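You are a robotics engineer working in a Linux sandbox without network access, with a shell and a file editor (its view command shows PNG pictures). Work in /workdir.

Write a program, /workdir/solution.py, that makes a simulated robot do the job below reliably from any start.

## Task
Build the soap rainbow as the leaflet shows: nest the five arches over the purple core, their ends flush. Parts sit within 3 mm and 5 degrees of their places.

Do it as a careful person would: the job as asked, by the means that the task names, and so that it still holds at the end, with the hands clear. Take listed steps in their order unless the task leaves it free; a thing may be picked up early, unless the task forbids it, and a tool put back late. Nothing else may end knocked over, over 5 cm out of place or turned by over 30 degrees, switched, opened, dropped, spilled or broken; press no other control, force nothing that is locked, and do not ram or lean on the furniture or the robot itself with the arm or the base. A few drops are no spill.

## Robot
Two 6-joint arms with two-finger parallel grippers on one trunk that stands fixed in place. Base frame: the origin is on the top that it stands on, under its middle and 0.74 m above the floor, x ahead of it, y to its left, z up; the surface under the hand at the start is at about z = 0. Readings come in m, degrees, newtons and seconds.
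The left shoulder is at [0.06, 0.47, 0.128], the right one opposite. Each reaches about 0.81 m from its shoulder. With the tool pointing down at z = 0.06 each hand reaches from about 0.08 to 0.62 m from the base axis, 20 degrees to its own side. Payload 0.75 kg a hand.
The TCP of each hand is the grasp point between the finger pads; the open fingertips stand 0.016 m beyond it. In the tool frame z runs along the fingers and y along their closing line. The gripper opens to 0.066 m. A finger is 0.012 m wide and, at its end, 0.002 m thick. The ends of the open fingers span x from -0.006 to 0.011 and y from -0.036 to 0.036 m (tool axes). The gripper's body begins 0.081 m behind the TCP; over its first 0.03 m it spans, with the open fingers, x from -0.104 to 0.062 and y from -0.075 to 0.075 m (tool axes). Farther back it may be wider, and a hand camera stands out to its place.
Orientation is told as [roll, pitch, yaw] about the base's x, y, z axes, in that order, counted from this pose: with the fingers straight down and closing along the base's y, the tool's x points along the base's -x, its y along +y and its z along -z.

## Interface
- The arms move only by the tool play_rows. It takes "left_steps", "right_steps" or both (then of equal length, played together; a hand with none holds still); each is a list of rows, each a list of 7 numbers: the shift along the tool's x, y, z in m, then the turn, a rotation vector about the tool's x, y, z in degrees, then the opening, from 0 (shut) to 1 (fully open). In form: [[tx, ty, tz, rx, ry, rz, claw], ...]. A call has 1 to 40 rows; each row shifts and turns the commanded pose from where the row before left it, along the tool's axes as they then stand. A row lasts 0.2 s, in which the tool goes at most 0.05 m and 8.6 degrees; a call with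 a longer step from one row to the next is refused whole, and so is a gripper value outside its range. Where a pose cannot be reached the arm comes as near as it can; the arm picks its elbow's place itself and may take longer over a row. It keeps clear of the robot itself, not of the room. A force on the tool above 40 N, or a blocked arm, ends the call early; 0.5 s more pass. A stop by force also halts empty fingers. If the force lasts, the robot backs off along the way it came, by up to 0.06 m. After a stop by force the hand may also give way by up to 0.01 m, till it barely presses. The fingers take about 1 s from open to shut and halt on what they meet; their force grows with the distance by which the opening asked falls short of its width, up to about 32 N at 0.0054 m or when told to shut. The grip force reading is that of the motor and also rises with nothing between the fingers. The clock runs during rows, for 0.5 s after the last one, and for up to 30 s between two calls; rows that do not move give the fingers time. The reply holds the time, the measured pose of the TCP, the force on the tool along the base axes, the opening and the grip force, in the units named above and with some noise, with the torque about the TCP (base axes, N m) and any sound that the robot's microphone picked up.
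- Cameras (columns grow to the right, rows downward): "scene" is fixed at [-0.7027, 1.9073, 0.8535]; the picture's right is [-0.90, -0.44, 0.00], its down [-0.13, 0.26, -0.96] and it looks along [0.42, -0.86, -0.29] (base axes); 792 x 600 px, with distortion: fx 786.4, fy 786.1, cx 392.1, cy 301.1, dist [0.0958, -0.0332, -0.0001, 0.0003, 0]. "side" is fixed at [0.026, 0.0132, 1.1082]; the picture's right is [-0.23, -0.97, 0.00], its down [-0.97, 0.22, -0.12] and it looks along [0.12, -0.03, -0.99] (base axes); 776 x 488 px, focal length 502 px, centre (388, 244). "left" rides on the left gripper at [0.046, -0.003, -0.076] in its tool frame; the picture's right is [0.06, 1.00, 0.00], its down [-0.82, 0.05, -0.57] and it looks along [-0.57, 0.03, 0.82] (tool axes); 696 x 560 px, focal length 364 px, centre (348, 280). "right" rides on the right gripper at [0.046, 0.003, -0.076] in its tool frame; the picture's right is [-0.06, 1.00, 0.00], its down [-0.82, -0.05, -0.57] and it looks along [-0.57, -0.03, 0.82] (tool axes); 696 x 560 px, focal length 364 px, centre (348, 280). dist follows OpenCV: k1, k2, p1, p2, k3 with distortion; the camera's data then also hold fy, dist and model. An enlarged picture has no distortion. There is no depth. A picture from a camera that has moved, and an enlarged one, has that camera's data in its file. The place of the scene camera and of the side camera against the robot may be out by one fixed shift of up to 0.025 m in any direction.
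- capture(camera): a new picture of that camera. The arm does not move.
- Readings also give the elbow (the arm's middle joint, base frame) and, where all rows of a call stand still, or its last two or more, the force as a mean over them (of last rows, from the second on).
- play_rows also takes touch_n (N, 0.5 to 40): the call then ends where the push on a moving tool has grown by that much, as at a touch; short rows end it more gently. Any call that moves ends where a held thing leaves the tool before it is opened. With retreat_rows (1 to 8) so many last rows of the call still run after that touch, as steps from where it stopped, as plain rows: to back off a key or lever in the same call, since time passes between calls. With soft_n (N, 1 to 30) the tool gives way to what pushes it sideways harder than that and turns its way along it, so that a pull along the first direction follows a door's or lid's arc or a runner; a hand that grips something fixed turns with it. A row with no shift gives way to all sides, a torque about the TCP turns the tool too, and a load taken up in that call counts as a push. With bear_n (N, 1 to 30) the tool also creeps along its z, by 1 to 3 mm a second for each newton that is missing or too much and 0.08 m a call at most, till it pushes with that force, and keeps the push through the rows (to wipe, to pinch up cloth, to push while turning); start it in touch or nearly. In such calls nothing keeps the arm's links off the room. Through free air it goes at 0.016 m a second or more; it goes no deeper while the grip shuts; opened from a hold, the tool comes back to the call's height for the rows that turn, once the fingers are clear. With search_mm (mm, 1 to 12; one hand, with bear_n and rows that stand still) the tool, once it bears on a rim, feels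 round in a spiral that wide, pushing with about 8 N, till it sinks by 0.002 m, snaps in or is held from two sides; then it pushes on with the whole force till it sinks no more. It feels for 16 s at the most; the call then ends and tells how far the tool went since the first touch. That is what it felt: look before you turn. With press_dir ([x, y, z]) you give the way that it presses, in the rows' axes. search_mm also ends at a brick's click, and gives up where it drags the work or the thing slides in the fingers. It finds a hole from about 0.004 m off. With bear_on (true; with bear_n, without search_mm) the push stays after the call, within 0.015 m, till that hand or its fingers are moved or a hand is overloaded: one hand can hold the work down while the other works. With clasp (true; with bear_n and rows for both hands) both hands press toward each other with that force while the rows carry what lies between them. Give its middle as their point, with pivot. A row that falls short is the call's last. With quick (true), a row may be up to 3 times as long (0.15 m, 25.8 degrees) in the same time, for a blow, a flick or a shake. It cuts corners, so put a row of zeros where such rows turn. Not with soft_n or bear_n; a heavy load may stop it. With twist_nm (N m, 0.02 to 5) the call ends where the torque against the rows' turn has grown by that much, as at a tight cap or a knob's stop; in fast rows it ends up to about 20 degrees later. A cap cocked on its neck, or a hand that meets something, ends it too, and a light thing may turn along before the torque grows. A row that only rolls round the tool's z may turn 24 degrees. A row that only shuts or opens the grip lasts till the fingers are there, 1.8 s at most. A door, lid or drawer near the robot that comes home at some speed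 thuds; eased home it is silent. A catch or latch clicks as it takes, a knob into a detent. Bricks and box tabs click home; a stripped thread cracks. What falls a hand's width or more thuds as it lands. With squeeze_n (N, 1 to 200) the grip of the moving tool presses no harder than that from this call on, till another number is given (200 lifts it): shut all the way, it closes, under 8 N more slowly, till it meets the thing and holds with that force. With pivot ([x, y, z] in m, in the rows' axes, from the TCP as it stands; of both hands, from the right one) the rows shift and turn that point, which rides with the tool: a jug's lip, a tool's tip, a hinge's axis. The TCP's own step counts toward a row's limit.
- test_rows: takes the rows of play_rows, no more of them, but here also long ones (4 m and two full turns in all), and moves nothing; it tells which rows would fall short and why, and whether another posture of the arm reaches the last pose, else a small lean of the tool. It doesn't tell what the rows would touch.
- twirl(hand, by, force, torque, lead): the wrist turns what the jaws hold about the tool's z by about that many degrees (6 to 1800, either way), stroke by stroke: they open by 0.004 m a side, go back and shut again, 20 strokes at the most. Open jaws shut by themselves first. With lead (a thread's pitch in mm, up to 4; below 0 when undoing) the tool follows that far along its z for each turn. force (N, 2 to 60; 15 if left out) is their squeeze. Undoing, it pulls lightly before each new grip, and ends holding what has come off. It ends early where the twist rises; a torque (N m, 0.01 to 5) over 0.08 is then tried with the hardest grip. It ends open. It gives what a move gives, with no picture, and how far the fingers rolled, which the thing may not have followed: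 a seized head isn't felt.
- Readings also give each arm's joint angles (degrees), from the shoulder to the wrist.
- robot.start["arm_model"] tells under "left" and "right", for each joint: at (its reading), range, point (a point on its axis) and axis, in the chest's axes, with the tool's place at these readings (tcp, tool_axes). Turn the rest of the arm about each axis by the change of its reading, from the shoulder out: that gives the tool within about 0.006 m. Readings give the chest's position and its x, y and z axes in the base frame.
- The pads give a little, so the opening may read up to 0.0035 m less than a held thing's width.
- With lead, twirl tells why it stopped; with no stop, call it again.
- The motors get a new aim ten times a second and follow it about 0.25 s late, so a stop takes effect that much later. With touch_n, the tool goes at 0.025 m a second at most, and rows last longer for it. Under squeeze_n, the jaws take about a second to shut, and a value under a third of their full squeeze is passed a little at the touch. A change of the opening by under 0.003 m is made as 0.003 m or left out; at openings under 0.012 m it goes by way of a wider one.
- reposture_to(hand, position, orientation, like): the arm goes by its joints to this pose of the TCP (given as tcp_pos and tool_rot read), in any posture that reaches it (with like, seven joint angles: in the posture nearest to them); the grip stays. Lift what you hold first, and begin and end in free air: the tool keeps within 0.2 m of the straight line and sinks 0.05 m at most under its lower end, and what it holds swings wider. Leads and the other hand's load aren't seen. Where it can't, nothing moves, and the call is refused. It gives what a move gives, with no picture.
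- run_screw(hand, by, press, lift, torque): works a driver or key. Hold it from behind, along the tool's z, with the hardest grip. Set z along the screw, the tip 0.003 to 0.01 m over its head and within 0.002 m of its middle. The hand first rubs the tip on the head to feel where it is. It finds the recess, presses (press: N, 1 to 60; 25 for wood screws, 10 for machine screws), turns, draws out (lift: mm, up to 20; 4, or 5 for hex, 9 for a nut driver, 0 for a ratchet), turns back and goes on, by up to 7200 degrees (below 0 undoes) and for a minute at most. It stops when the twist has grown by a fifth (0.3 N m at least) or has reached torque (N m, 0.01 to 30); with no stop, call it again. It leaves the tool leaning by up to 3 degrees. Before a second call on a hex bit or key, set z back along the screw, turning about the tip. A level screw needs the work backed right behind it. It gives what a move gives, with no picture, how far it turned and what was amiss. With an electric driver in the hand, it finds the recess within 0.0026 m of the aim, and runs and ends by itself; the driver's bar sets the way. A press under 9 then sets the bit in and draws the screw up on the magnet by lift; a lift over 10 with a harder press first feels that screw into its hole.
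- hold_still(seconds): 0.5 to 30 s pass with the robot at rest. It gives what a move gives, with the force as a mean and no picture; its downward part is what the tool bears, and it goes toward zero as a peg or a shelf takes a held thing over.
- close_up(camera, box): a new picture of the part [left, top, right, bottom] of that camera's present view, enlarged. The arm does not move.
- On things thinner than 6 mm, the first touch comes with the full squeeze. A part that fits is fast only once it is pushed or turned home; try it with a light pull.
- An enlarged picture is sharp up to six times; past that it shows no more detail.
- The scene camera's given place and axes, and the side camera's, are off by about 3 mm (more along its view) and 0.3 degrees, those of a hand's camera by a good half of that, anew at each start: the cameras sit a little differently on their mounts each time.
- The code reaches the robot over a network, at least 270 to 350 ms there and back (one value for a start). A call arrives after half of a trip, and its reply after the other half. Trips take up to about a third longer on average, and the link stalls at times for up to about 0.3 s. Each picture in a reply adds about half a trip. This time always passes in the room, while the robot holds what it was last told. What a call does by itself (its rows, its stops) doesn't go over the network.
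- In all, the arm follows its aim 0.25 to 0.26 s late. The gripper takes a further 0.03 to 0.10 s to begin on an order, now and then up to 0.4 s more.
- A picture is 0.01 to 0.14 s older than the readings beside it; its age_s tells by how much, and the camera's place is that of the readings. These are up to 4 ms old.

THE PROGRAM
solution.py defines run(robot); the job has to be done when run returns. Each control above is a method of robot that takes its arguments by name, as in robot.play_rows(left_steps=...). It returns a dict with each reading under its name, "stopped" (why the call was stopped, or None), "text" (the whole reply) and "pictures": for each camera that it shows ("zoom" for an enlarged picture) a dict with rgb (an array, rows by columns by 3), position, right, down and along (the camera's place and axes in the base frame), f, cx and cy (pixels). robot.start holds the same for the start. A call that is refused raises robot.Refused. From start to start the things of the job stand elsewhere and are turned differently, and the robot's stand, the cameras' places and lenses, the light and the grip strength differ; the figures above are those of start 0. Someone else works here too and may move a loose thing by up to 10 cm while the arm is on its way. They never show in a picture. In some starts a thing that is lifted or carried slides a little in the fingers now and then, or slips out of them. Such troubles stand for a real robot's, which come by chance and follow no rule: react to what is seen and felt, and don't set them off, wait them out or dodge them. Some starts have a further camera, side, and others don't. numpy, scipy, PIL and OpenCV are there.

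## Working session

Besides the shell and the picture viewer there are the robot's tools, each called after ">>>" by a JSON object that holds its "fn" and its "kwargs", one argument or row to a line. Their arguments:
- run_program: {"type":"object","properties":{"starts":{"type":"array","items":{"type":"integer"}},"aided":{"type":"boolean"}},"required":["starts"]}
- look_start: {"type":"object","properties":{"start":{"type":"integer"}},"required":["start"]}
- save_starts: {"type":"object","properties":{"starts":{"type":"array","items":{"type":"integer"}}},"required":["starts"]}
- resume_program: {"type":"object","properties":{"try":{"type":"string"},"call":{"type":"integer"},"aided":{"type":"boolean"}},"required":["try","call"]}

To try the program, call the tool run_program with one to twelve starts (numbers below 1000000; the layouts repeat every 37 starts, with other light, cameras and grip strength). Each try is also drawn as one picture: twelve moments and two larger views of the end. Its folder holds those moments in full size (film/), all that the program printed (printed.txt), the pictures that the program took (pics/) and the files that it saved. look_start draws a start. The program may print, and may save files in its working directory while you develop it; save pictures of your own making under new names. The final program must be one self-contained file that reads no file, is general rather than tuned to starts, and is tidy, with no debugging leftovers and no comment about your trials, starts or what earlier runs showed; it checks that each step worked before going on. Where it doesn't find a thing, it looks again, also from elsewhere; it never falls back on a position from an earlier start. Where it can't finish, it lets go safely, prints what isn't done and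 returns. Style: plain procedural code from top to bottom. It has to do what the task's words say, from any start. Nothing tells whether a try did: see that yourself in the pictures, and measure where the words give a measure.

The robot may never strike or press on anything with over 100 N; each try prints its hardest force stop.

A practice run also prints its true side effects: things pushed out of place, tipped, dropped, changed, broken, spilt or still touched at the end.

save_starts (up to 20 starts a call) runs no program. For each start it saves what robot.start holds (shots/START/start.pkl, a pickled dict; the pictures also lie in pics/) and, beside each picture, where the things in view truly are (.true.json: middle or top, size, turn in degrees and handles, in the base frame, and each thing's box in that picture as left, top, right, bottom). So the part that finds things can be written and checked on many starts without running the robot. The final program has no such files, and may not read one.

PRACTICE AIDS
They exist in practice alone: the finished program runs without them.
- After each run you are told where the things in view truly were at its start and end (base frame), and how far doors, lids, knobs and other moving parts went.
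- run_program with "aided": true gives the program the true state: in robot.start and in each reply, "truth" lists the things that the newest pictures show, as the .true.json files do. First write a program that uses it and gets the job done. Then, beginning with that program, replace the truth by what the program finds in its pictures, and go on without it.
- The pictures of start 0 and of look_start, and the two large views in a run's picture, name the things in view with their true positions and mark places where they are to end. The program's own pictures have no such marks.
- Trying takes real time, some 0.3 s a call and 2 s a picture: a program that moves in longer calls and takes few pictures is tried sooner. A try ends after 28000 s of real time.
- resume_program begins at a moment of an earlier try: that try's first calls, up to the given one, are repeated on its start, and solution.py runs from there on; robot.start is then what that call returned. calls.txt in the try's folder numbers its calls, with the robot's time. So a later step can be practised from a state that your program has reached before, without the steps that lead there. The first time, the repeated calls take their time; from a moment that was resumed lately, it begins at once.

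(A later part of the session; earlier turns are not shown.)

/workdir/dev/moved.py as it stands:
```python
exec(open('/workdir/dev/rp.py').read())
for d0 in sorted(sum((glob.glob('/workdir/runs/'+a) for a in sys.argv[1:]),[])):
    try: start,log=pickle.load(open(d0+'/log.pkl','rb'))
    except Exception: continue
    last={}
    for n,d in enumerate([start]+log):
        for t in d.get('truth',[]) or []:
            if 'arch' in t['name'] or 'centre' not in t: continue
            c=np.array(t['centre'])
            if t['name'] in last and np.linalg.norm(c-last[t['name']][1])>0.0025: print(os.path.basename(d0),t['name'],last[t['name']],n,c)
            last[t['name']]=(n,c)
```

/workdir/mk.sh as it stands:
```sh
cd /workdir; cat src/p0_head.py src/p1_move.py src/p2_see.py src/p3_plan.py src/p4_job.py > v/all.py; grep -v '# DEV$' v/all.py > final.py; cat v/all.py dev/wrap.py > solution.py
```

>>> {"fn": "run_program", "kwargs": {
  "starts": [100,101,102,103,104,105,106,107,108,109,110,111],
  "aided": true
}}

```text
start 100: the program ran to its end; ended at 662 s after 228 calls; force stops 0; side effects: none; picture: runs/028_start100/film.png
truly, at the start (base frame, m): blue soap arch middle [0.027, -0.32, 0.013], turned -22.0 degrees; green soap arch middle [0.083, -0.075, 0.017], turned 118.0 degrees; yellow soap arch middle [0.196, -0.335, 0.02], turned 167.0 degrees; orange soap arch middle [0.272, -0.357, 0.024], turned 94.0 degrees; red soap arch middle [0.323, -0.189, 0.027], turned 113.0 degrees; clamp frame middle [0.24, 0.088, 0.004], turned 0.0 degrees; teal letter block middle [0.265, 0.17, 0.021], turned -90.0 degrees; red letter block middle [0.265, 0.2, 0.021], turned -90.0 degrees; rainbow mould middle [0.19, -0.2, 0.02], turned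 -90.0 degrees; yellow letter block middle [0.265, 0.23, 0.021], turned -90.0 degrees; rainbow leaflet middle [0.485, -0.229, 0.133], turned -88.0 degrees; blue letter block middle [0.265, 0.26, 0.021], turned -90.0 degrees; letter rack middle [0.265, 0.26, 0.006], turned -90.0 degrees; stamp leaflet middle [0.479, 0.26, 0.133], turned -90.0 degrees; orange letter block middle [0.265, 0.29, 0.021], turned -90.0 degrees; soap stamp body middle [0.167, 0.26, 0.02], turned -90.0 degrees
truly, at the end (base frame, m): blue soap arch middle [0.191, -0.201, 0.033], turned -90.0 degrees; green soap arch middle [0.19, -0.201, 0.037], turned 90.0 degrees; yellow soap arch middle [0.189, -0.201, 0.04], turned -90.0 degrees; orange soap arch middle [0.19, -0.2, 0.044], turned 90.0 degrees; red soap arch middle [0.191, -0.2, 0.047], turned 90.0 degrees; orange letter block middle [0.265, 0.29, 0.021], turned -90.0 degrees; blue letter block middle [0.265, 0.26, 0.021], turned -90.0 degrees; letter rack middle [0.265, 0.26, 0.006], turned -90.0 degrees; yellow letter block middle [0.265, 0.23, 0.021], turned -90.0 degrees; soap stamp body middle [0.167, 0.26, 0.02], turned -90.0 degrees; stamp leaflet middle [0.479, 0.26, 0.133], turned -90.0 degrees; red letter block middle [0.265, 0.2, 0.021], turned -90.0 degrees; rainbow mould middle [0.19, -0.2, 0.02], turned -90.0 degrees; rainbow leaflet middle [0.485, -0.229, 0.133], turned -88.0 degrees; teal letter block middle [0.265, 0.17, 0.021], turned -90.0 degrees; clamp frame middle [0.24, 0.088, 0.004], turned 0.0 degrees
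227 The rainbow is built.

start 101: the program ran to its end; ended at 895 s after 309 calls; force stops 0; side effects: none; picture: runs/028_start101/film.png
truly, at the start (base frame, m): blue soap arch middle [0.077, -0.155, 0.013], turned -13.0 degrees; green soap arch middle [0.123, 0.035, 0.017], turned -158.0 degrees; yellow soap arch middle [0.381, -0.172, 0.02], turned 12.0 degrees; orange soap arch middle [0.283, -0.246, 0.024], turned -144.0 degrees; red soap arch middle [0.341, 0.047, 0.027], turned 150.0 degrees; green letter block middle [0.315, 0.45, 0.021], turned -90.0 degrees; purple letter block middle [0.315, 0.42, 0.021], turned -90.0 degrees; stamp leaflet middle [0.529, 0.36, 0.133], turned -90.0 degrees; orange letter block middle [0.315, 0.39, 0.021], turned -90.0 degrees; blue letter block middle [0.315, 0.36, 0.021], turned -90.0 degrees; letter rack middle [0.315, 0.36, 0.006], turned -90.0 degrees; yellow letter block middle [0.315, 0.33, 0.021], turned -90.0 degrees; red letter block middle [0.315, 0.3, 0.021], turned -90.0 degrees; teal letter block middle [0.315, 0.27, 0.021], turned -90.0 degrees; soap stamp body middle [0.217, 0.36, 0.02], turned -90.0 degrees; clamp frame middle [0.29, 0.188, 0.004], turned 0.0 degrees
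truly, at the end (base frame, m): blue soap arch middle [0.238, -0.1, 0.033], turned -90.0 degrees; green soap arch middle [0.238, -0.101, 0.037], turned -90.0 degrees; yellow soap arch middle [0.239, -0.101, 0.04], turned 90.0 degrees; orange soap arch middle [0.239, -0.101, 0.044], turned -90.0 degrees; red soap arch middle [0.238, -0.102, 0.047], turned 90.0 degrees; orange letter block middle [0.315, 0.39, 0.021], turned -90.0 degrees; purple letter block middle [0.315, 0.42, 0.021], turned -90.0 degrees; blue letter block middle [0.315, 0.36, 0.021], turned -90.0 degrees; green letter block middle [0.315, 0.45, 0.021], turned -90.0 degrees; yellow letter block middle [0.315, 0.33, 0.021], turned -90.0 degrees; soap stamp body middle [0.217, 0.36, 0.02], turned -90.0 degrees; letter rack middle [0.315, 0.36, 0.006], turned -90.0 degrees; red letter block middle [0.315, 0.3, 0.021], turned -90.0 degrees; teal letter block middle [0.315, 0.27, 0.021], turned -90.0 degrees; stamp leaflet middle [0.529, 0.36, 0.133], turned -90.0 degrees; clamp frame middle [0.29, 0.188, 0.004], turned 0.0 degrees
112 A move was cut short: stopped in row 23 (right hand): the held thing left the tool; the commanded pose is now the measured one
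114 The green arch is not where it should be; looking for it.
211 A move was cut short: stopped in row 13 (right hand): the held thing left the tool; the commanded pose is now the measured one
213 The orange arch is not where it should be; looking for it.
266 A move was cut short: stopped in row 7 (right hand): the held thing left the tool; the commanded pose is now the measured one
268 The red arch is not where it should be; looking for it.
308 The rainbow is built.

start 102: the program ran to its end; ended at 677 s after 219 calls; force stops 0; side effects: none; picture: runs/028_start102/film.png
truly, at the start (base frame, m): blue soap arch middle [0.142, -0.283, 0.013], turned 99.0 degrees; green soap arch middle [0.158, 0.096, 0.017], turned 120.0 degrees; yellow soap arch middle [0.354, 0.033, 0.02], turned 102.0 degrees; orange soap arch middle [0.293, -0.262, 0.024], turned 56.0 degrees; red soap arch middle [0.109, -0.016, 0.027], turned -77.0 degrees; rainbow mould middle [0.24, -0.1, 0.02], turned -90.0 degrees; clamp frame middle [0.29, 0.188, 0.004], turned 0.0 degrees; teal letter block middle [0.315, 0.27, 0.021], turned -90.0 degrees; red letter block middle [0.315, 0.3, 0.021], turned -90.0 degrees; rainbow leaflet middle [0.556, -0.181, 0.133], turned -87.0 degrees; letter rack middle [0.315, 0.36, 0.006], turned -90.0 degrees; soap stamp body middle [0.217, 0.36, 0.02], turned -90.0 degrees; stamp leaflet middle [0.529, 0.36, 0.133], turned -90.0 degrees
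truly, at the end (base frame, m): blue soap arch middle [0.24, -0.099, 0.033], turned 89.0 degrees; green soap arch middle [0.24, -0.099, 0.037], turned 89.0 degrees; yellow soap arch middle [0.239, -0.098, 0.04], turned 90.0 degrees; orange soap arch middle [0.24, -0.098, 0.044], turned 89.0 degrees; red soap arch middle [0.239, -0.099, 0.048], turned -91.0 degrees; soap stamp body middle [0.217, 0.36, 0.02], turned -90.0 degrees; letter rack middle [0.315, 0.36, 0.006], turned -90.0 degrees; red letter block middle [0.315, 0.3, 0.021], turned -90.0 degrees; teal letter block middle [0.315, 0.27, 0.021], turned -90.0 degrees; stamp leaflet middle [0.529, 0.36, 0.133], turned -90.0 degrees; clamp frame middle [0.29, 0.188, 0.004], turned 0.0 degrees; rainbow mould middle [0.24, -0.1, 0.02], turned -91.0 degrees; rainbow leaflet middle [0.556, -0.181, 0.133], turned -87.0 degrees
218 The rainbow is built.

start 103: the program ran to its end; ended at 691 s after 230 calls; force stops 0; side effects: none; picture: runs/028_start103/film.png
truly, at the start (base frame, m): blue soap arch middle [0.338, -0.229, 0.013], turned 120.0 degrees; green soap arch middle [0.281, -0.32, 0.017], turned -125.0 degrees; yellow soap arch middle [0.133, -0.171, 0.02], turned -100.0 degrees; orange soap arch middle [0.133, -0.312, 0.024], turned 94.0 degrees; red soap arch middle [0.202, 0.085, 0.027], turned -76.0 degrees; stamp leaflet middle [0.529, 0.36, 0.133], turned -90.0 degrees; green letter block middle [0.315, 0.45, 0.021], turned -90.0 degrees; purple letter block middle [0.315, 0.42, 0.021], turned -90.0 degrees; orange letter block middle [0.315, 0.39, 0.021], turned -90.0 degrees; blue letter block middle [0.315, 0.36, 0.021], turned -90.0 degrees; yellow letter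 block middle [0.315, 0.33, 0.021], turned -90.0 degrees; letter rack middle [0.315, 0.36, 0.006], turned -90.0 degrees; red letter block middle [0.315, 0.3, 0.021], turned -90.0 degrees; teal letter block middle [0.315, 0.27, 0.021], turned -90.0 degrees; soap stamp body middle [0.217, 0.36, 0.02], turned -90.0 degrees; clamp frame middle [0.29, 0.188, 0.004], turned 0.0 degrees
truly, at the end (base frame, m): blue soap arch middle [0.238, -0.1, 0.033], turned 90.0 degrees; green soap arch middle [0.239, -0.1, 0.037], turned -90.0 degrees; yellow soap arch middle [0.239, -0.1, 0.04], turned -90.0 degrees; orange soap arch middle [0.239, -0.1, 0.044], turned 90.0 degrees; red soap arch middle [0.238, -0.1, 0.047], turned -90.0 degrees; orange letter block middle [0.315, 0.39, 0.021], turned -90.0 degrees; purple letter block middle [0.315, 0.42, 0.021], turned -90.0 degrees; blue letter block middle [0.315, 0.36, 0.021], turned -90.0 degrees; green letter block middle [0.315, 0.45, 0.021], turned -90.0 degrees; yellow letter block middle [0.315, 0.33, 0.021], turned -90.0 degrees; soap stamp body middle [0.217, 0.36, 0.02], turned -90.0 degrees; letter rack middle [0.315, 0.36, 0.006], turned -90.0 degrees; red letter block middle [0.315, 0.3, 0.021], turned -90.0 degrees; teal letter block middle [0.315, 0.27, 0.021], turned -90.0 degrees; stamp leaflet middle [0.529, 0.36, 0.133], turned -90.0 degrees; clamp frame middle [0.29, 0.188, 0.004], turned 0.0 degrees
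37 The blue arch is not where it should be; looking for it.
54 The blue arch is not where it should be; looking for it.
229 The rainbow is built.

start 104: the program ran to its end; ended at 830 s after 282 calls; force stops 0; side effects: none; picture: runs/028_start104/film.png
truly, at the start (base frame, m): blue soap arch middle [0.18, -0.295, 0.013], turned -151.0 degrees; green soap arch middle [0.075, -0.262, 0.017], turned 8.0 degrees; yellow soap arch middle [0.283, -0.358, 0.02], turned 143.0 degrees; orange soap arch middle [0.391, -0.275, 0.024], turned 72.0 degrees; red soap arch middle [0.258, 0.032, 0.027], turned 113.0 degrees; stamp leaflet middle [0.529, 0.31, 0.133], turned -90.0 degrees; green letter block middle [0.315, 0.4, 0.021], turned -90.0 degrees; purple letter block middle [0.315, 0.37, 0.021], turned -90.0 degrees; orange letter block middle [0.315, 0.34, 0.021], turned -90.0 degrees; blue letter block middle [0.315, 0.31, 0.021], turned -90.0 degrees; letter rack middle [0.315, 0.31, 0.006], turned -90.0 degrees; yellow letter block middle [0.315, 0.28, 0.021], turned -90.0 degrees; red letter block middle [0.315, 0.25, 0.021], turned -90.0 degrees; rainbow mould middle [0.24, -0.15, 0.02], turned -90.0 degrees; soap stamp body middle [0.217, 0.31, 0.02], turned -90.0 degrees; teal letter block middle [0.315, 0.22, 0.021], turned -90.0 degrees
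truly, at the end (base frame, m): blue soap arch middle [0.24, -0.149, 0.033], turned 90.0 degrees; green soap arch middle [0.24, -0.15, 0.037], turned 90.0 degrees; yellow soap arch middle [0.24, -0.15, 0.04], turned 90.0 degrees; orange soap arch middle [0.241, -0.151, 0.044], turned 90.0 degrees; red soap arch middle [0.241, -0.151, 0.047], turned 90.0 degrees; green letter block middle [0.315, 0.4, 0.021], turned -90.0 degrees; purple letter block middle [0.315, 0.37, 0.021], turned -90.0 degrees; orange letter block middle [0.315, 0.34, 0.021], turned -90.0 degrees; blue letter block middle [0.315, 0.31, 0.021], turned -90.0 degrees; soap stamp body middle [0.217, 0.31, 0.02], turned -90.0 degrees; yellow letter block middle [0.315, 0.28, 0.021], turned -90.0 degrees; letter rack middle [0.315, 0.31, 0.006], turned -90.0 degrees; red letter block middle [0.315, 0.25, 0.021], turned -90.0 degrees; teal letter block middle [0.315, 0.22, 0.021], turned -90.0 degrees; stamp leaflet middle [0.529, 0.31, 0.133], turned -90.0 degrees; rainbow mould middle [0.24, -0.15, 0.02], turned -90.0 degrees
39 A move was cut short: stopped in row 7 (right hand): the held thing left the tool; the commanded pose is now the measured one
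41 The blue arch is not where it should be; looking for it.
63 A move was cut short: stopped in row 7 (right hand): the held thing left the tool; the commanded pose is now the measured one
65 The blue arch is not where it should be; looking for it.
117 The green arch is not where it should be; looking for it.
281 The rainbow is built.

start 105: the program ran to its end; ended at 812 s after 272 calls; force stops 0; side effects: none; picture: runs/028_start105/film.png
truly, at the start (base frame, m): blue soap arch middle [0.386, 0.013, 0.013], turned -50.0 degrees; green soap arch middle [0.101, -0.02, 0.017], turned -34.0 degrees; yellow soap arch middle [0.296, -0.303, 0.02], turned 21.0 degrees; orange soap arch middle [0.087, -0.246, 0.024], turned 169.0 degrees; red soap arch middle [0.294, -0.001, 0.027], turned 81.0 degrees; green letter block middle [0.315, 0.4, 0.021], turned -90.0 degrees; purple letter block middle [0.315, 0.37, 0.021], turned -90.0 degrees; stamp leaflet middle [0.529, 0.31, 0.133], turned -90.0 degrees; orange letter block middle [0.315, 0.34, 0.021], turned -90.0 degrees; blue letter block middle [0.315, 0.31, 0.021], turned -90.0 degrees; letter rack middle [0.315, 0.31, 0.006], turned -90.0 degrees; yellow letter block middle [0.315, 0.28, 0.021], turned -90.0 degrees; red letter block middle [0.315, 0.25, 0.021], turned -90.0 degrees; soap stamp body middle [0.217, 0.31, 0.02], turned -90.0 degrees; teal letter block middle [0.315, 0.22, 0.021], turned -90.0 degrees; clamp frame middle [0.29, 0.138, 0.004], turned 0.0 degrees
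truly, at the end (base frame, m): blue soap arch middle [0.239, -0.151, 0.033], turned -90.0 degrees; green soap arch middle [0.24, -0.151, 0.037], turned -90.0 degrees; yellow soap arch middle [0.239, -0.151, 0.04], turned 90.0 degrees; orange soap arch middle [0.239, -0.151, 0.044], turned -90.0 degrees; red soap arch middle [0.24, -0.151, 0.047], turned -90.0 degrees; green letter block middle [0.315, 0.4, 0.021], turned -90.0 degrees; purple letter block middle [0.315, 0.37, 0.021], turned -90.0 degrees; orange letter block middle [0.315, 0.34, 0.021], turned -90.0 degrees; blue letter block middle [0.315, 0.31, 0.021], turned -90.0 degrees; soap stamp body middle [0.217, 0.31, 0.02], turned -90.0 degrees; yellow letter block middle [0.315, 0.28, 0.021], turned -90.0 degrees; letter rack middle [0.315, 0.31, 0.006], turned -90.0 degrees; red letter block middle [0.315, 0.25, 0.021], turned -90.0 degrees; teal letter block middle [0.315, 0.22, 0.021], turned -90.0 degrees; stamp leaflet middle [0.529, 0.31, 0.133], turned -90.0 degrees; rainbow mould middle [0.24, -0.151, 0.02], turned -90.0 degrees
113 A move was cut short: stopped in row 6 (right hand): the held thing left the tool; the commanded pose is now the measured one
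115 The green arch is not where it should be; looking for it.
222 A move was cut short: stopped in row 9 (right hand): the held thing left the tool; the commanded pose is now the measured one
224 The red arch is not where it should be; looking for it.
271 The rainbow is built.

start 106: the program ran to its end; ended at 919 s after 354 calls; force stops 0; side effects: none; picture: runs/028_start106/film.png
truly, at the start (base frame, m): blue soap arch middle [0.321, 0.093, 0.013], turned -18.0 degrees; green soap arch middle [0.372, -0.088, 0.017], turned -90.0 degrees; yellow soap arch middle [0.069, -0.166, 0.02], turned -76.0 degrees; orange soap arch middle [0.351, -0.313, 0.024], turned -75.0 degrees; red soap arch middle [0.215, 0.057, 0.027], turned -177.0 degrees; rainbow mould middle [0.24, -0.1, 0.02], turned -90.0 degrees; clamp frame middle [0.29, 0.188, 0.004], turned 0.0 degrees; rainbow leaflet middle [0.531, -0.15, 0.133], turned -92.0 degrees; teal letter block middle [0.315, 0.27, 0.021], turned -90.0 degrees; red letter block middle [0.315, 0.3, 0.021], turned -90.0 degrees; letter rack middle [0.315, 0.36, 0.006], turned -90.0 degrees; soap stamp body middle [0.217, 0.36, 0.02], turned -90.0 degrees; stamp leaflet middle [0.529, 0.36, 0.133], turned -90.0 degrees
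truly, at the end (base frame, m): blue soap arch middle [0.239, -0.1, 0.033], turned 90.0 degrees; green soap arch middle [0.239, -0.1, 0.037], turned -91.0 degrees; yellow soap arch middle [0.239, -0.099, 0.04], turned 89.0 degrees; orange soap arch middle [0.239, -0.1, 0.044], turned -91.0 degrees; red soap arch middle [0.24, -0.1, 0.047], turned -91.0 degrees; soap stamp body middle [0.217, 0.36, 0.02], turned -90.0 degrees; letter rack middle [0.315, 0.36, 0.006], turned -90.0 degrees; red letter block middle [0.315, 0.3, 0.021], turned -90.0 degrees; teal letter block middle [0.315, 0.27, 0.021], turned -90.0 degrees; stamp leaflet middle [0.529, 0.36, 0.133], turned -90.0 degrees; clamp frame middle [0.29, 0.188, 0.004], turned 0.0 degrees; rainbow mould middle [0.239, -0.1, 0.02], turned -90.0 degrees; rainbow leaflet middle [0.531, -0.15, 0.133], turned -92.0 degrees
47 A move was cut short: stopped in row 5 (left hand): the held thing left the tool; the commanded pose is now the measured one
50 The blue arch is not where it should be; looking for it.
120 The green arch is not where it should be; looking for it.
186 A move was cut short: out of reach
189 The yellow arch is not where it should be; looking for it.
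212 A move was cut short: stopped in row 7 (right hand): the held thing left the tool; the commanded pose is now the measured one
214 The yellow arch is not where it should be; looking for it.
235 A move was cut short: stopped in row 8 (right hand): the held thing left the tool; the commanded pose is now the measured one
237 The yellow arch is not where it should be; looking for it.
314 A move was cut short: stopped in row 14 (right hand): the held thing left the tool; the commanded pose is now the measured one
316 The red arch is not where it should be; looking for it.
353 The rainbow is built.

start 107: the program ran to its end; ended at 923 s after 303 calls; force stops 0; side effects: none; picture: runs/028_start107/film.png
truly, at the start (base frame, m): blue soap arch middle [0.286, -0.288, 0.013], turned 15.0 degrees; green soap arch middle [0.165, 0.117, 0.017], turned -86.0 degrees; yellow soap arch middle [0.108, 0.033, 0.02], turned 65.0 degrees; orange soap arch middle [0.083, -0.094, 0.024], turned 140.0 degrees; red soap arch middle [0.353, -0.034, 0.027], turned -48.0 degrees; rainbow mould middle [0.24, -0.1, 0.02], turned -90.0 degrees; clamp frame middle [0.29, 0.188, 0.004], turned 0.0 degrees; rainbow leaflet middle [0.536, -0.15, 0.133], turned -83.0 degrees; teal letter block middle [0.315, 0.27, 0.021], turned -90.0 degrees; red letter block middle [0.315, 0.3, 0.021], turned -90.0 degrees; yellow letter block middle [0.315, 0.33, 0.021], turned -90.0 degrees; blue letter block middle [0.315, 0.36, 0.021], turned -90.0 degrees; letter rack middle [0.315, 0.36, 0.006], turned -90.0 degrees; stamp leaflet middle [0.529, 0.36, 0.133], turned -90.0 degrees; soap stamp body middle [0.217, 0.36, 0.02], turned -90.0 degrees
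truly, at the end (base frame, m): blue soap arch middle [0.239, -0.099, 0.033], turned 90.0 degrees; green soap arch middle [0.239, -0.099, 0.037], turned 90.0 degrees; yellow soap arch middle [0.24, -0.1, 0.04], turned 90.0 degrees; orange soap arch middle [0.24, -0.1, 0.044], turned -90.0 degrees; red soap arch middle [0.24, -0.1, 0.047], turned -90.0 degrees; blue letter block middle [0.315, 0.36, 0.021], turned -90.0 degrees; yellow letter block middle [0.315, 0.33, 0.021], turned -90.0 degrees; soap stamp body middle [0.217, 0.36, 0.02], turned -90.0 degrees; letter rack middle [0.315, 0.36, 0.006], turned -90.0 degrees; red letter block middle [0.315, 0.3, 0.021], turned -90.0 degrees; teal letter block middle [0.315, 0.27, 0.021], turned -90.0 degrees; stamp leaflet middle [0.529, 0.36, 0.133], turned -90.0 degrees; clamp frame middle [0.29, 0.188, 0.004], turned 0.0 degrees; rainbow mould middle [0.24, -0.1, 0.02], turned -90.0 degrees; rainbow leaflet middle [0.536, -0.15, 0.133], turned -83.0 degrees
206 The orange arch is not where it should be; looking for it.
302 The rainbow is built.

start 108: the program ran to its end; ended at 750 s after 259 calls; force stops 0; side effects: none; picture: runs/028_start108/film.png
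truly, at the start (base frame, m): blue soap arch middle [0.242, -0.345, 0.013], turned 92.0 degrees; green soap arch middle [0.085, -0.062, 0.017], turned -80.0 degrees; yellow soap arch middle [0.224, -0.03, 0.02], turned -152.0 degrees; orange soap arch middle [0.116, -0.198, 0.024], turned 150.0 degrees; red soap arch middle [0.334, -0.019, 0.027], turned 33.0 degrees; green letter block middle [0.315, 0.35, 0.021], turned -90.0 degrees; purple letter block middle [0.315, 0.32, 0.021], turned -90.0 degrees; stamp leaflet middle [0.529, 0.26, 0.133], turned -90.0 degrees; orange letter block middle [0.315, 0.29, 0.021], turned -90.0 degrees; rainbow leaflet middle [0.544, -0.28, 0.133], turned -88.0 degrees; blue letter block middle [0.315, 0.26, 0.021], turned -90.0 degrees; letter rack middle [0.315, 0.26, 0.006], turned -90.0 degrees; yellow letter block middle [0.315, 0.23, 0.021], turned -90.0 degrees; red letter block middle [0.315, 0.2, 0.021], turned -90.0 degrees; soap stamp body middle [0.217, 0.26, 0.02], turned -90.0 degrees; rainbow mould middle [0.24, -0.2, 0.02], turned -90.0 degrees
truly, at the end (base frame, m): blue soap arch middle [0.239, -0.199, 0.033], turned -90.0 degrees; green soap arch middle [0.239, -0.199, 0.037], turned -91.0 degrees; yellow soap arch middle [0.24, -0.198, 0.04], turned -91.0 degrees; orange soap arch middle [0.239, -0.198, 0.044], turned 89.0 degrees; red soap arch middle [0.24, -0.198, 0.047], turned 90.0 degrees; green letter block middle [0.315, 0.35, 0.021], turned -90.0 degrees; purple letter block middle [0.315, 0.32, 0.021], turned -90.0 degrees; orange letter block middle [0.315, 0.29, 0.021], turned -90.0 degrees; blue letter block middle [0.315, 0.26, 0.021], turned -90.0 degrees; soap stamp body middle [0.217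, 0.26, 0.02], turned -90.0 degrees; letter rack middle [0.315, 0.26, 0.006], turned -90.0 degrees; yellow letter block middle [0.315, 0.23, 0.021], turned -90.0 degrees; rainbow mould middle [0.24, -0.199, 0.02], turned -90.0 degrees; red letter block middle [0.315, 0.2, 0.021], turned -90.0 degrees; teal letter block middle [0.315, 0.17, 0.021], turned -90.0 degrees; stamp leaflet middle [0.529, 0.26, 0.133], turned -90.0 degrees
36 The blue arch is not where it should be; looking for it.
143 A move was cut short: stopped in row 6 (right hand): the held thing left the tool; the commanded pose is now the measured one
145 The yellow arch is not where it should be; looking for it.
258 The rainbow is built.

start 109: the program ran to its end; ended at 719 s after 255 calls; force stops 0; side effects: none; picture: runs/028_start109/film.png
truly, at the start (base frame, m): blue soap arch middle [0.339, -0.285, 0.013], turned -21.0 degrees; green soap arch middle [0.342, -0.141, 0.017], turned -50.0 degrees; yellow soap arch middle [0.265, 0.064, 0.02], turned -145.0 degrees; orange soap arch middle [0.235, -0.264, 0.024], turned 143.0 degrees; red soap arch middle [0.135, -0.122, 0.027], turned -82.0 degrees; stamp leaflet middle [0.529, 0.36, 0.133], turned -90.0 degrees; green letter block middle [0.315, 0.45, 0.021], turned -90.0 degrees; purple letter block middle [0.315, 0.42, 0.021], turned -90.0 degrees; orange letter block middle [0.315, 0.39, 0.021], turned -90.0 degrees; blue letter block middle [0.315, 0.36, 0.021], turned -90.0 degrees; letter rack middle [0.315, 0.36, 0.006], turned -90.0 degrees; yellow letter block middle [0.315, 0.33, 0.021], turned -90.0 degrees; red letter block middle [0.315, 0.3, 0.021], turned -90.0 degrees; teal letter block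 middle [0.315, 0.27, 0.021], turned -90.0 degrees; soap stamp body middle [0.217, 0.36, 0.02], turned -90.0 degrees; rainbow leaflet middle [0.546, -0.177, 0.133], turned -86.0 degrees
truly, at the end (base frame, m): blue soap arch middle [0.239, -0.099, 0.033], turned -90.0 degrees; green soap arch middle [0.24, -0.098, 0.037], turned 90.0 degrees; yellow soap arch middle [0.239, -0.098, 0.04], turned -90.0 degrees; orange soap arch middle [0.24, -0.098, 0.044], turned 90.0 degrees; red soap arch middle [0.239, -0.099, 0.047], turned -91.0 degrees; orange letter block middle [0.315, 0.39, 0.021], turned -90.0 degrees; purple letter block middle [0.315, 0.42, 0.021], turned -90.0 degrees; blue letter block middle [0.315, 0.36, 0.021], turned -90.0 degrees; green letter block middle [0.315, 0.45, 0.021], turned -90.0 degrees; yellow letter block middle [0.315, 0.33, 0.021], turned -90.0 degrees; soap stamp body middle [0.217, 0.36, 0.02], turned -90.0 degrees; letter rack middle [0.315, 0.36, 0.006], turned -90.0 degrees; red letter block middle [0.315, 0.3, 0.021], turned -90.0 degrees; teal letter block middle [0.315, 0.27, 0.021], turned -90.0 degrees; stamp leaflet middle [0.529, 0.36, 0.133], turned -90.0 degrees; clamp frame middle [0.29, 0.188, 0.004], turned 0.0 degrees
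59 The green arch is not where it should be; looking for it.
108 The green arch is not where it should be; looking for it.
254 The rainbow is built.

start 110: the program ran to its end; ended at 773 s after 250 calls; force stops 0; side effects: none; picture: runs/028_start110/film.png
truly, at the start (base frame, m): blue soap arch middle [0.147, -0.145, 0.013], turned 42.0 degrees; green soap arch middle [0.128, -0.003, 0.017], turned 2.0 degrees; yellow soap arch middle [0.34, 0.043, 0.02], turned 6.0 degrees; orange soap arch middle [0.262, -0.28, 0.024], turned -117.0 degrees; red soap arch middle [0.234, 0.095, 0.027], turned -180.0 degrees; rainbow mould middle [0.24, -0.1, 0.02], turned -90.0 degrees; clamp frame middle [0.29, 0.188, 0.004], turned 0.0 degrees; teal letter block middle [0.315, 0.27, 0.021], turned -90.0 degrees; red letter block middle [0.315, 0.3, 0.021], turned -90.0 degrees; rainbow leaflet middle [0.556, -0.203, 0.133], turned -75.0 degrees; yellow letter block middle [0.315, 0.33, 0.021], turned -90.0 degrees; letter rack middle [0.315, 0.36, 0.006], turned -90.0 degrees; soap stamp body middle [0.217, 0.36, 0.02], turned -90.0 degrees; orange letter block middle [0.315, 0.39, 0.021], turned -90.0 degrees; stamp leaflet middle [0.529, 0.36, 0.133], turned -90.0 degrees
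truly, at the end (base frame, m): blue soap arch middle [0.239, -0.099, 0.033], turned 90.0 degrees; green soap arch middle [0.24, -0.1, 0.037], turned 90.0 degrees; yellow soap arch middle [0.239, -0.099, 0.04], turned -90.0 degrees; orange soap arch middle [0.24, -0.099, 0.044], turned -91.0 degrees; red soap arch middle [0.24, -0.099, 0.047], turned -90.0 degrees; yellow letter block middle [0.315, 0.33, 0.021], turned -90.0 degrees; soap stamp body middle [0.217, 0.36, 0.02], turned -90.0 degrees; letter rack middle [0.315, 0.36, 0.006], turned -90.0 degrees; red letter block middle [0.315, 0.3, 0.021], turned -90.0 degrees; teal letter block middle [0.315, 0.27, 0.021], turned -90.0 degrees; stamp leaflet middle [0.529, 0.36, 0.133], turned -90.0 degrees; clamp frame middle [0.29, 0.188, 0.004], turned 0.0 degrees; rainbow leaflet middle [0.556, -0.203, 0.133], turned -75.0 degrees; rainbow mould middle [0.24, -0.099, 0.02], turned -90.0 degrees
249 The rainbow is built.

start 111: the program ran to its end; ended at 1118 s after 382 calls; force stops 0; side effects: none; picture: runs/028_start111/film.png
truly, at the start (base frame, m): blue soap arch middle [0.262, -0.398, 0.013], turned -132.0 degrees; green soap arch middle [0.233, -0.005, 0.017], turned 147.0 degrees; yellow soap arch middle [0.106, -0.208, 0.02], turned 40.0 degrees; orange soap arch middle [0.201, -0.299, 0.024], turned 97.0 degrees; red soap arch middle [0.351, 0.053, 0.027], turned -174.0 degrees; green letter block middle [0.315, 0.4, 0.021], turned -90.0 degrees; purple letter block middle [0.315, 0.37, 0.021], turned -90.0 degrees; stamp leaflet middle [0.529, 0.31, 0.133], turned -90.0 degrees; orange letter block middle [0.315, 0.34, 0.021], turned -90.0 degrees; blue letter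 block middle [0.315, 0.31, 0.021], turned -90.0 degrees; letter rack middle [0.315, 0.31, 0.006], turned -90.0 degrees; yellow letter block middle [0.315, 0.28, 0.021], turned -90.0 degrees; red letter block middle [0.315, 0.25, 0.021], turned -90.0 degrees; soap stamp body middle [0.217, 0.31, 0.02], turned -90.0 degrees; teal letter block middle [0.315, 0.22, 0.021], turned -90.0 degrees; rainbow leaflet middle [0.556, -0.238, 0.133], turned -98.0 degrees
truly, at the end (base frame, m): blue soap arch middle [0.24, -0.15, 0.033], turned 90.0 degrees; green soap arch middle [0.24, -0.15, 0.037], turned -90.0 degrees; yellow soap arch middle [0.239, -0.15, 0.04], turned -90.0 degrees; orange soap arch middle [0.24, -0.149, 0.044], turned -90.0 degrees; red soap arch middle [0.239, -0.149, 0.047], turned -90.0 degrees; green letter block middle [0.315, 0.4, 0.021], turned -90.0 degrees; purple letter block middle [0.315, 0.37, 0.021], turned -90.0 degrees; orange letter block middle [0.315, 0.34, 0.021], turned -90.0 degrees; blue letter block middle [0.315, 0.31, 0.021], turned -90.0 degrees; soap stamp body middle [0.217, 0.31, 0.02], turned -90.0 degrees; yellow letter block middle [0.315, 0.28, 0.021], turned -90.0 degrees; letter rack middle [0.315, 0.31, 0.006], turned -90.0 degrees; red letter block middle [0.315, 0.25, 0.021], turned -90.0 degrees; teal letter block middle [0.315, 0.22, 0.021], turned -90.0 degrees; stamp leaflet middle [0.529, 0.31, 0.133], turned -90.0 degrees; rainbow mould middle [0.24, -0.15, 0.02], turned -90.0 degrees
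30 The blue arch is not where it should be; looking for it.
81 The green arch is not where it should be; looking for it.
132 A move was cut short: stopped in row 8 (right hand): the held thing left the tool; the commanded pose is now the measured one
134 The yellow arch is not where it should be; looking for it.
171 A move was cut short: stopped in row 12 (right hand): the held thing left the tool; the commanded pose is now the measured one
173 The yellow arch is not where it should be; looking for it.
200 A move was cut short: stopped in row 7 (right hand): the held thing left the tool; the commanded pose is now the measured one
202 The orange arch is not where it should be; looking for it.
229 The orange arch is not where it should be; looking for it.
381 The rainbow is built.
```

```bash
cd /workdir && ls && sh mk.sh && wc -l final.py solution.py && python3 dev/moved.py '028*' | tail -30
```

```text
__pycache__
dev
final.py
mk.sh
mks.sh
pics
runs
shots
solution.py
src
src_v1
src_v2
src_v3
src_v4
start0
v
  1216 final.py
  1264 solution.py
  2480 total
```

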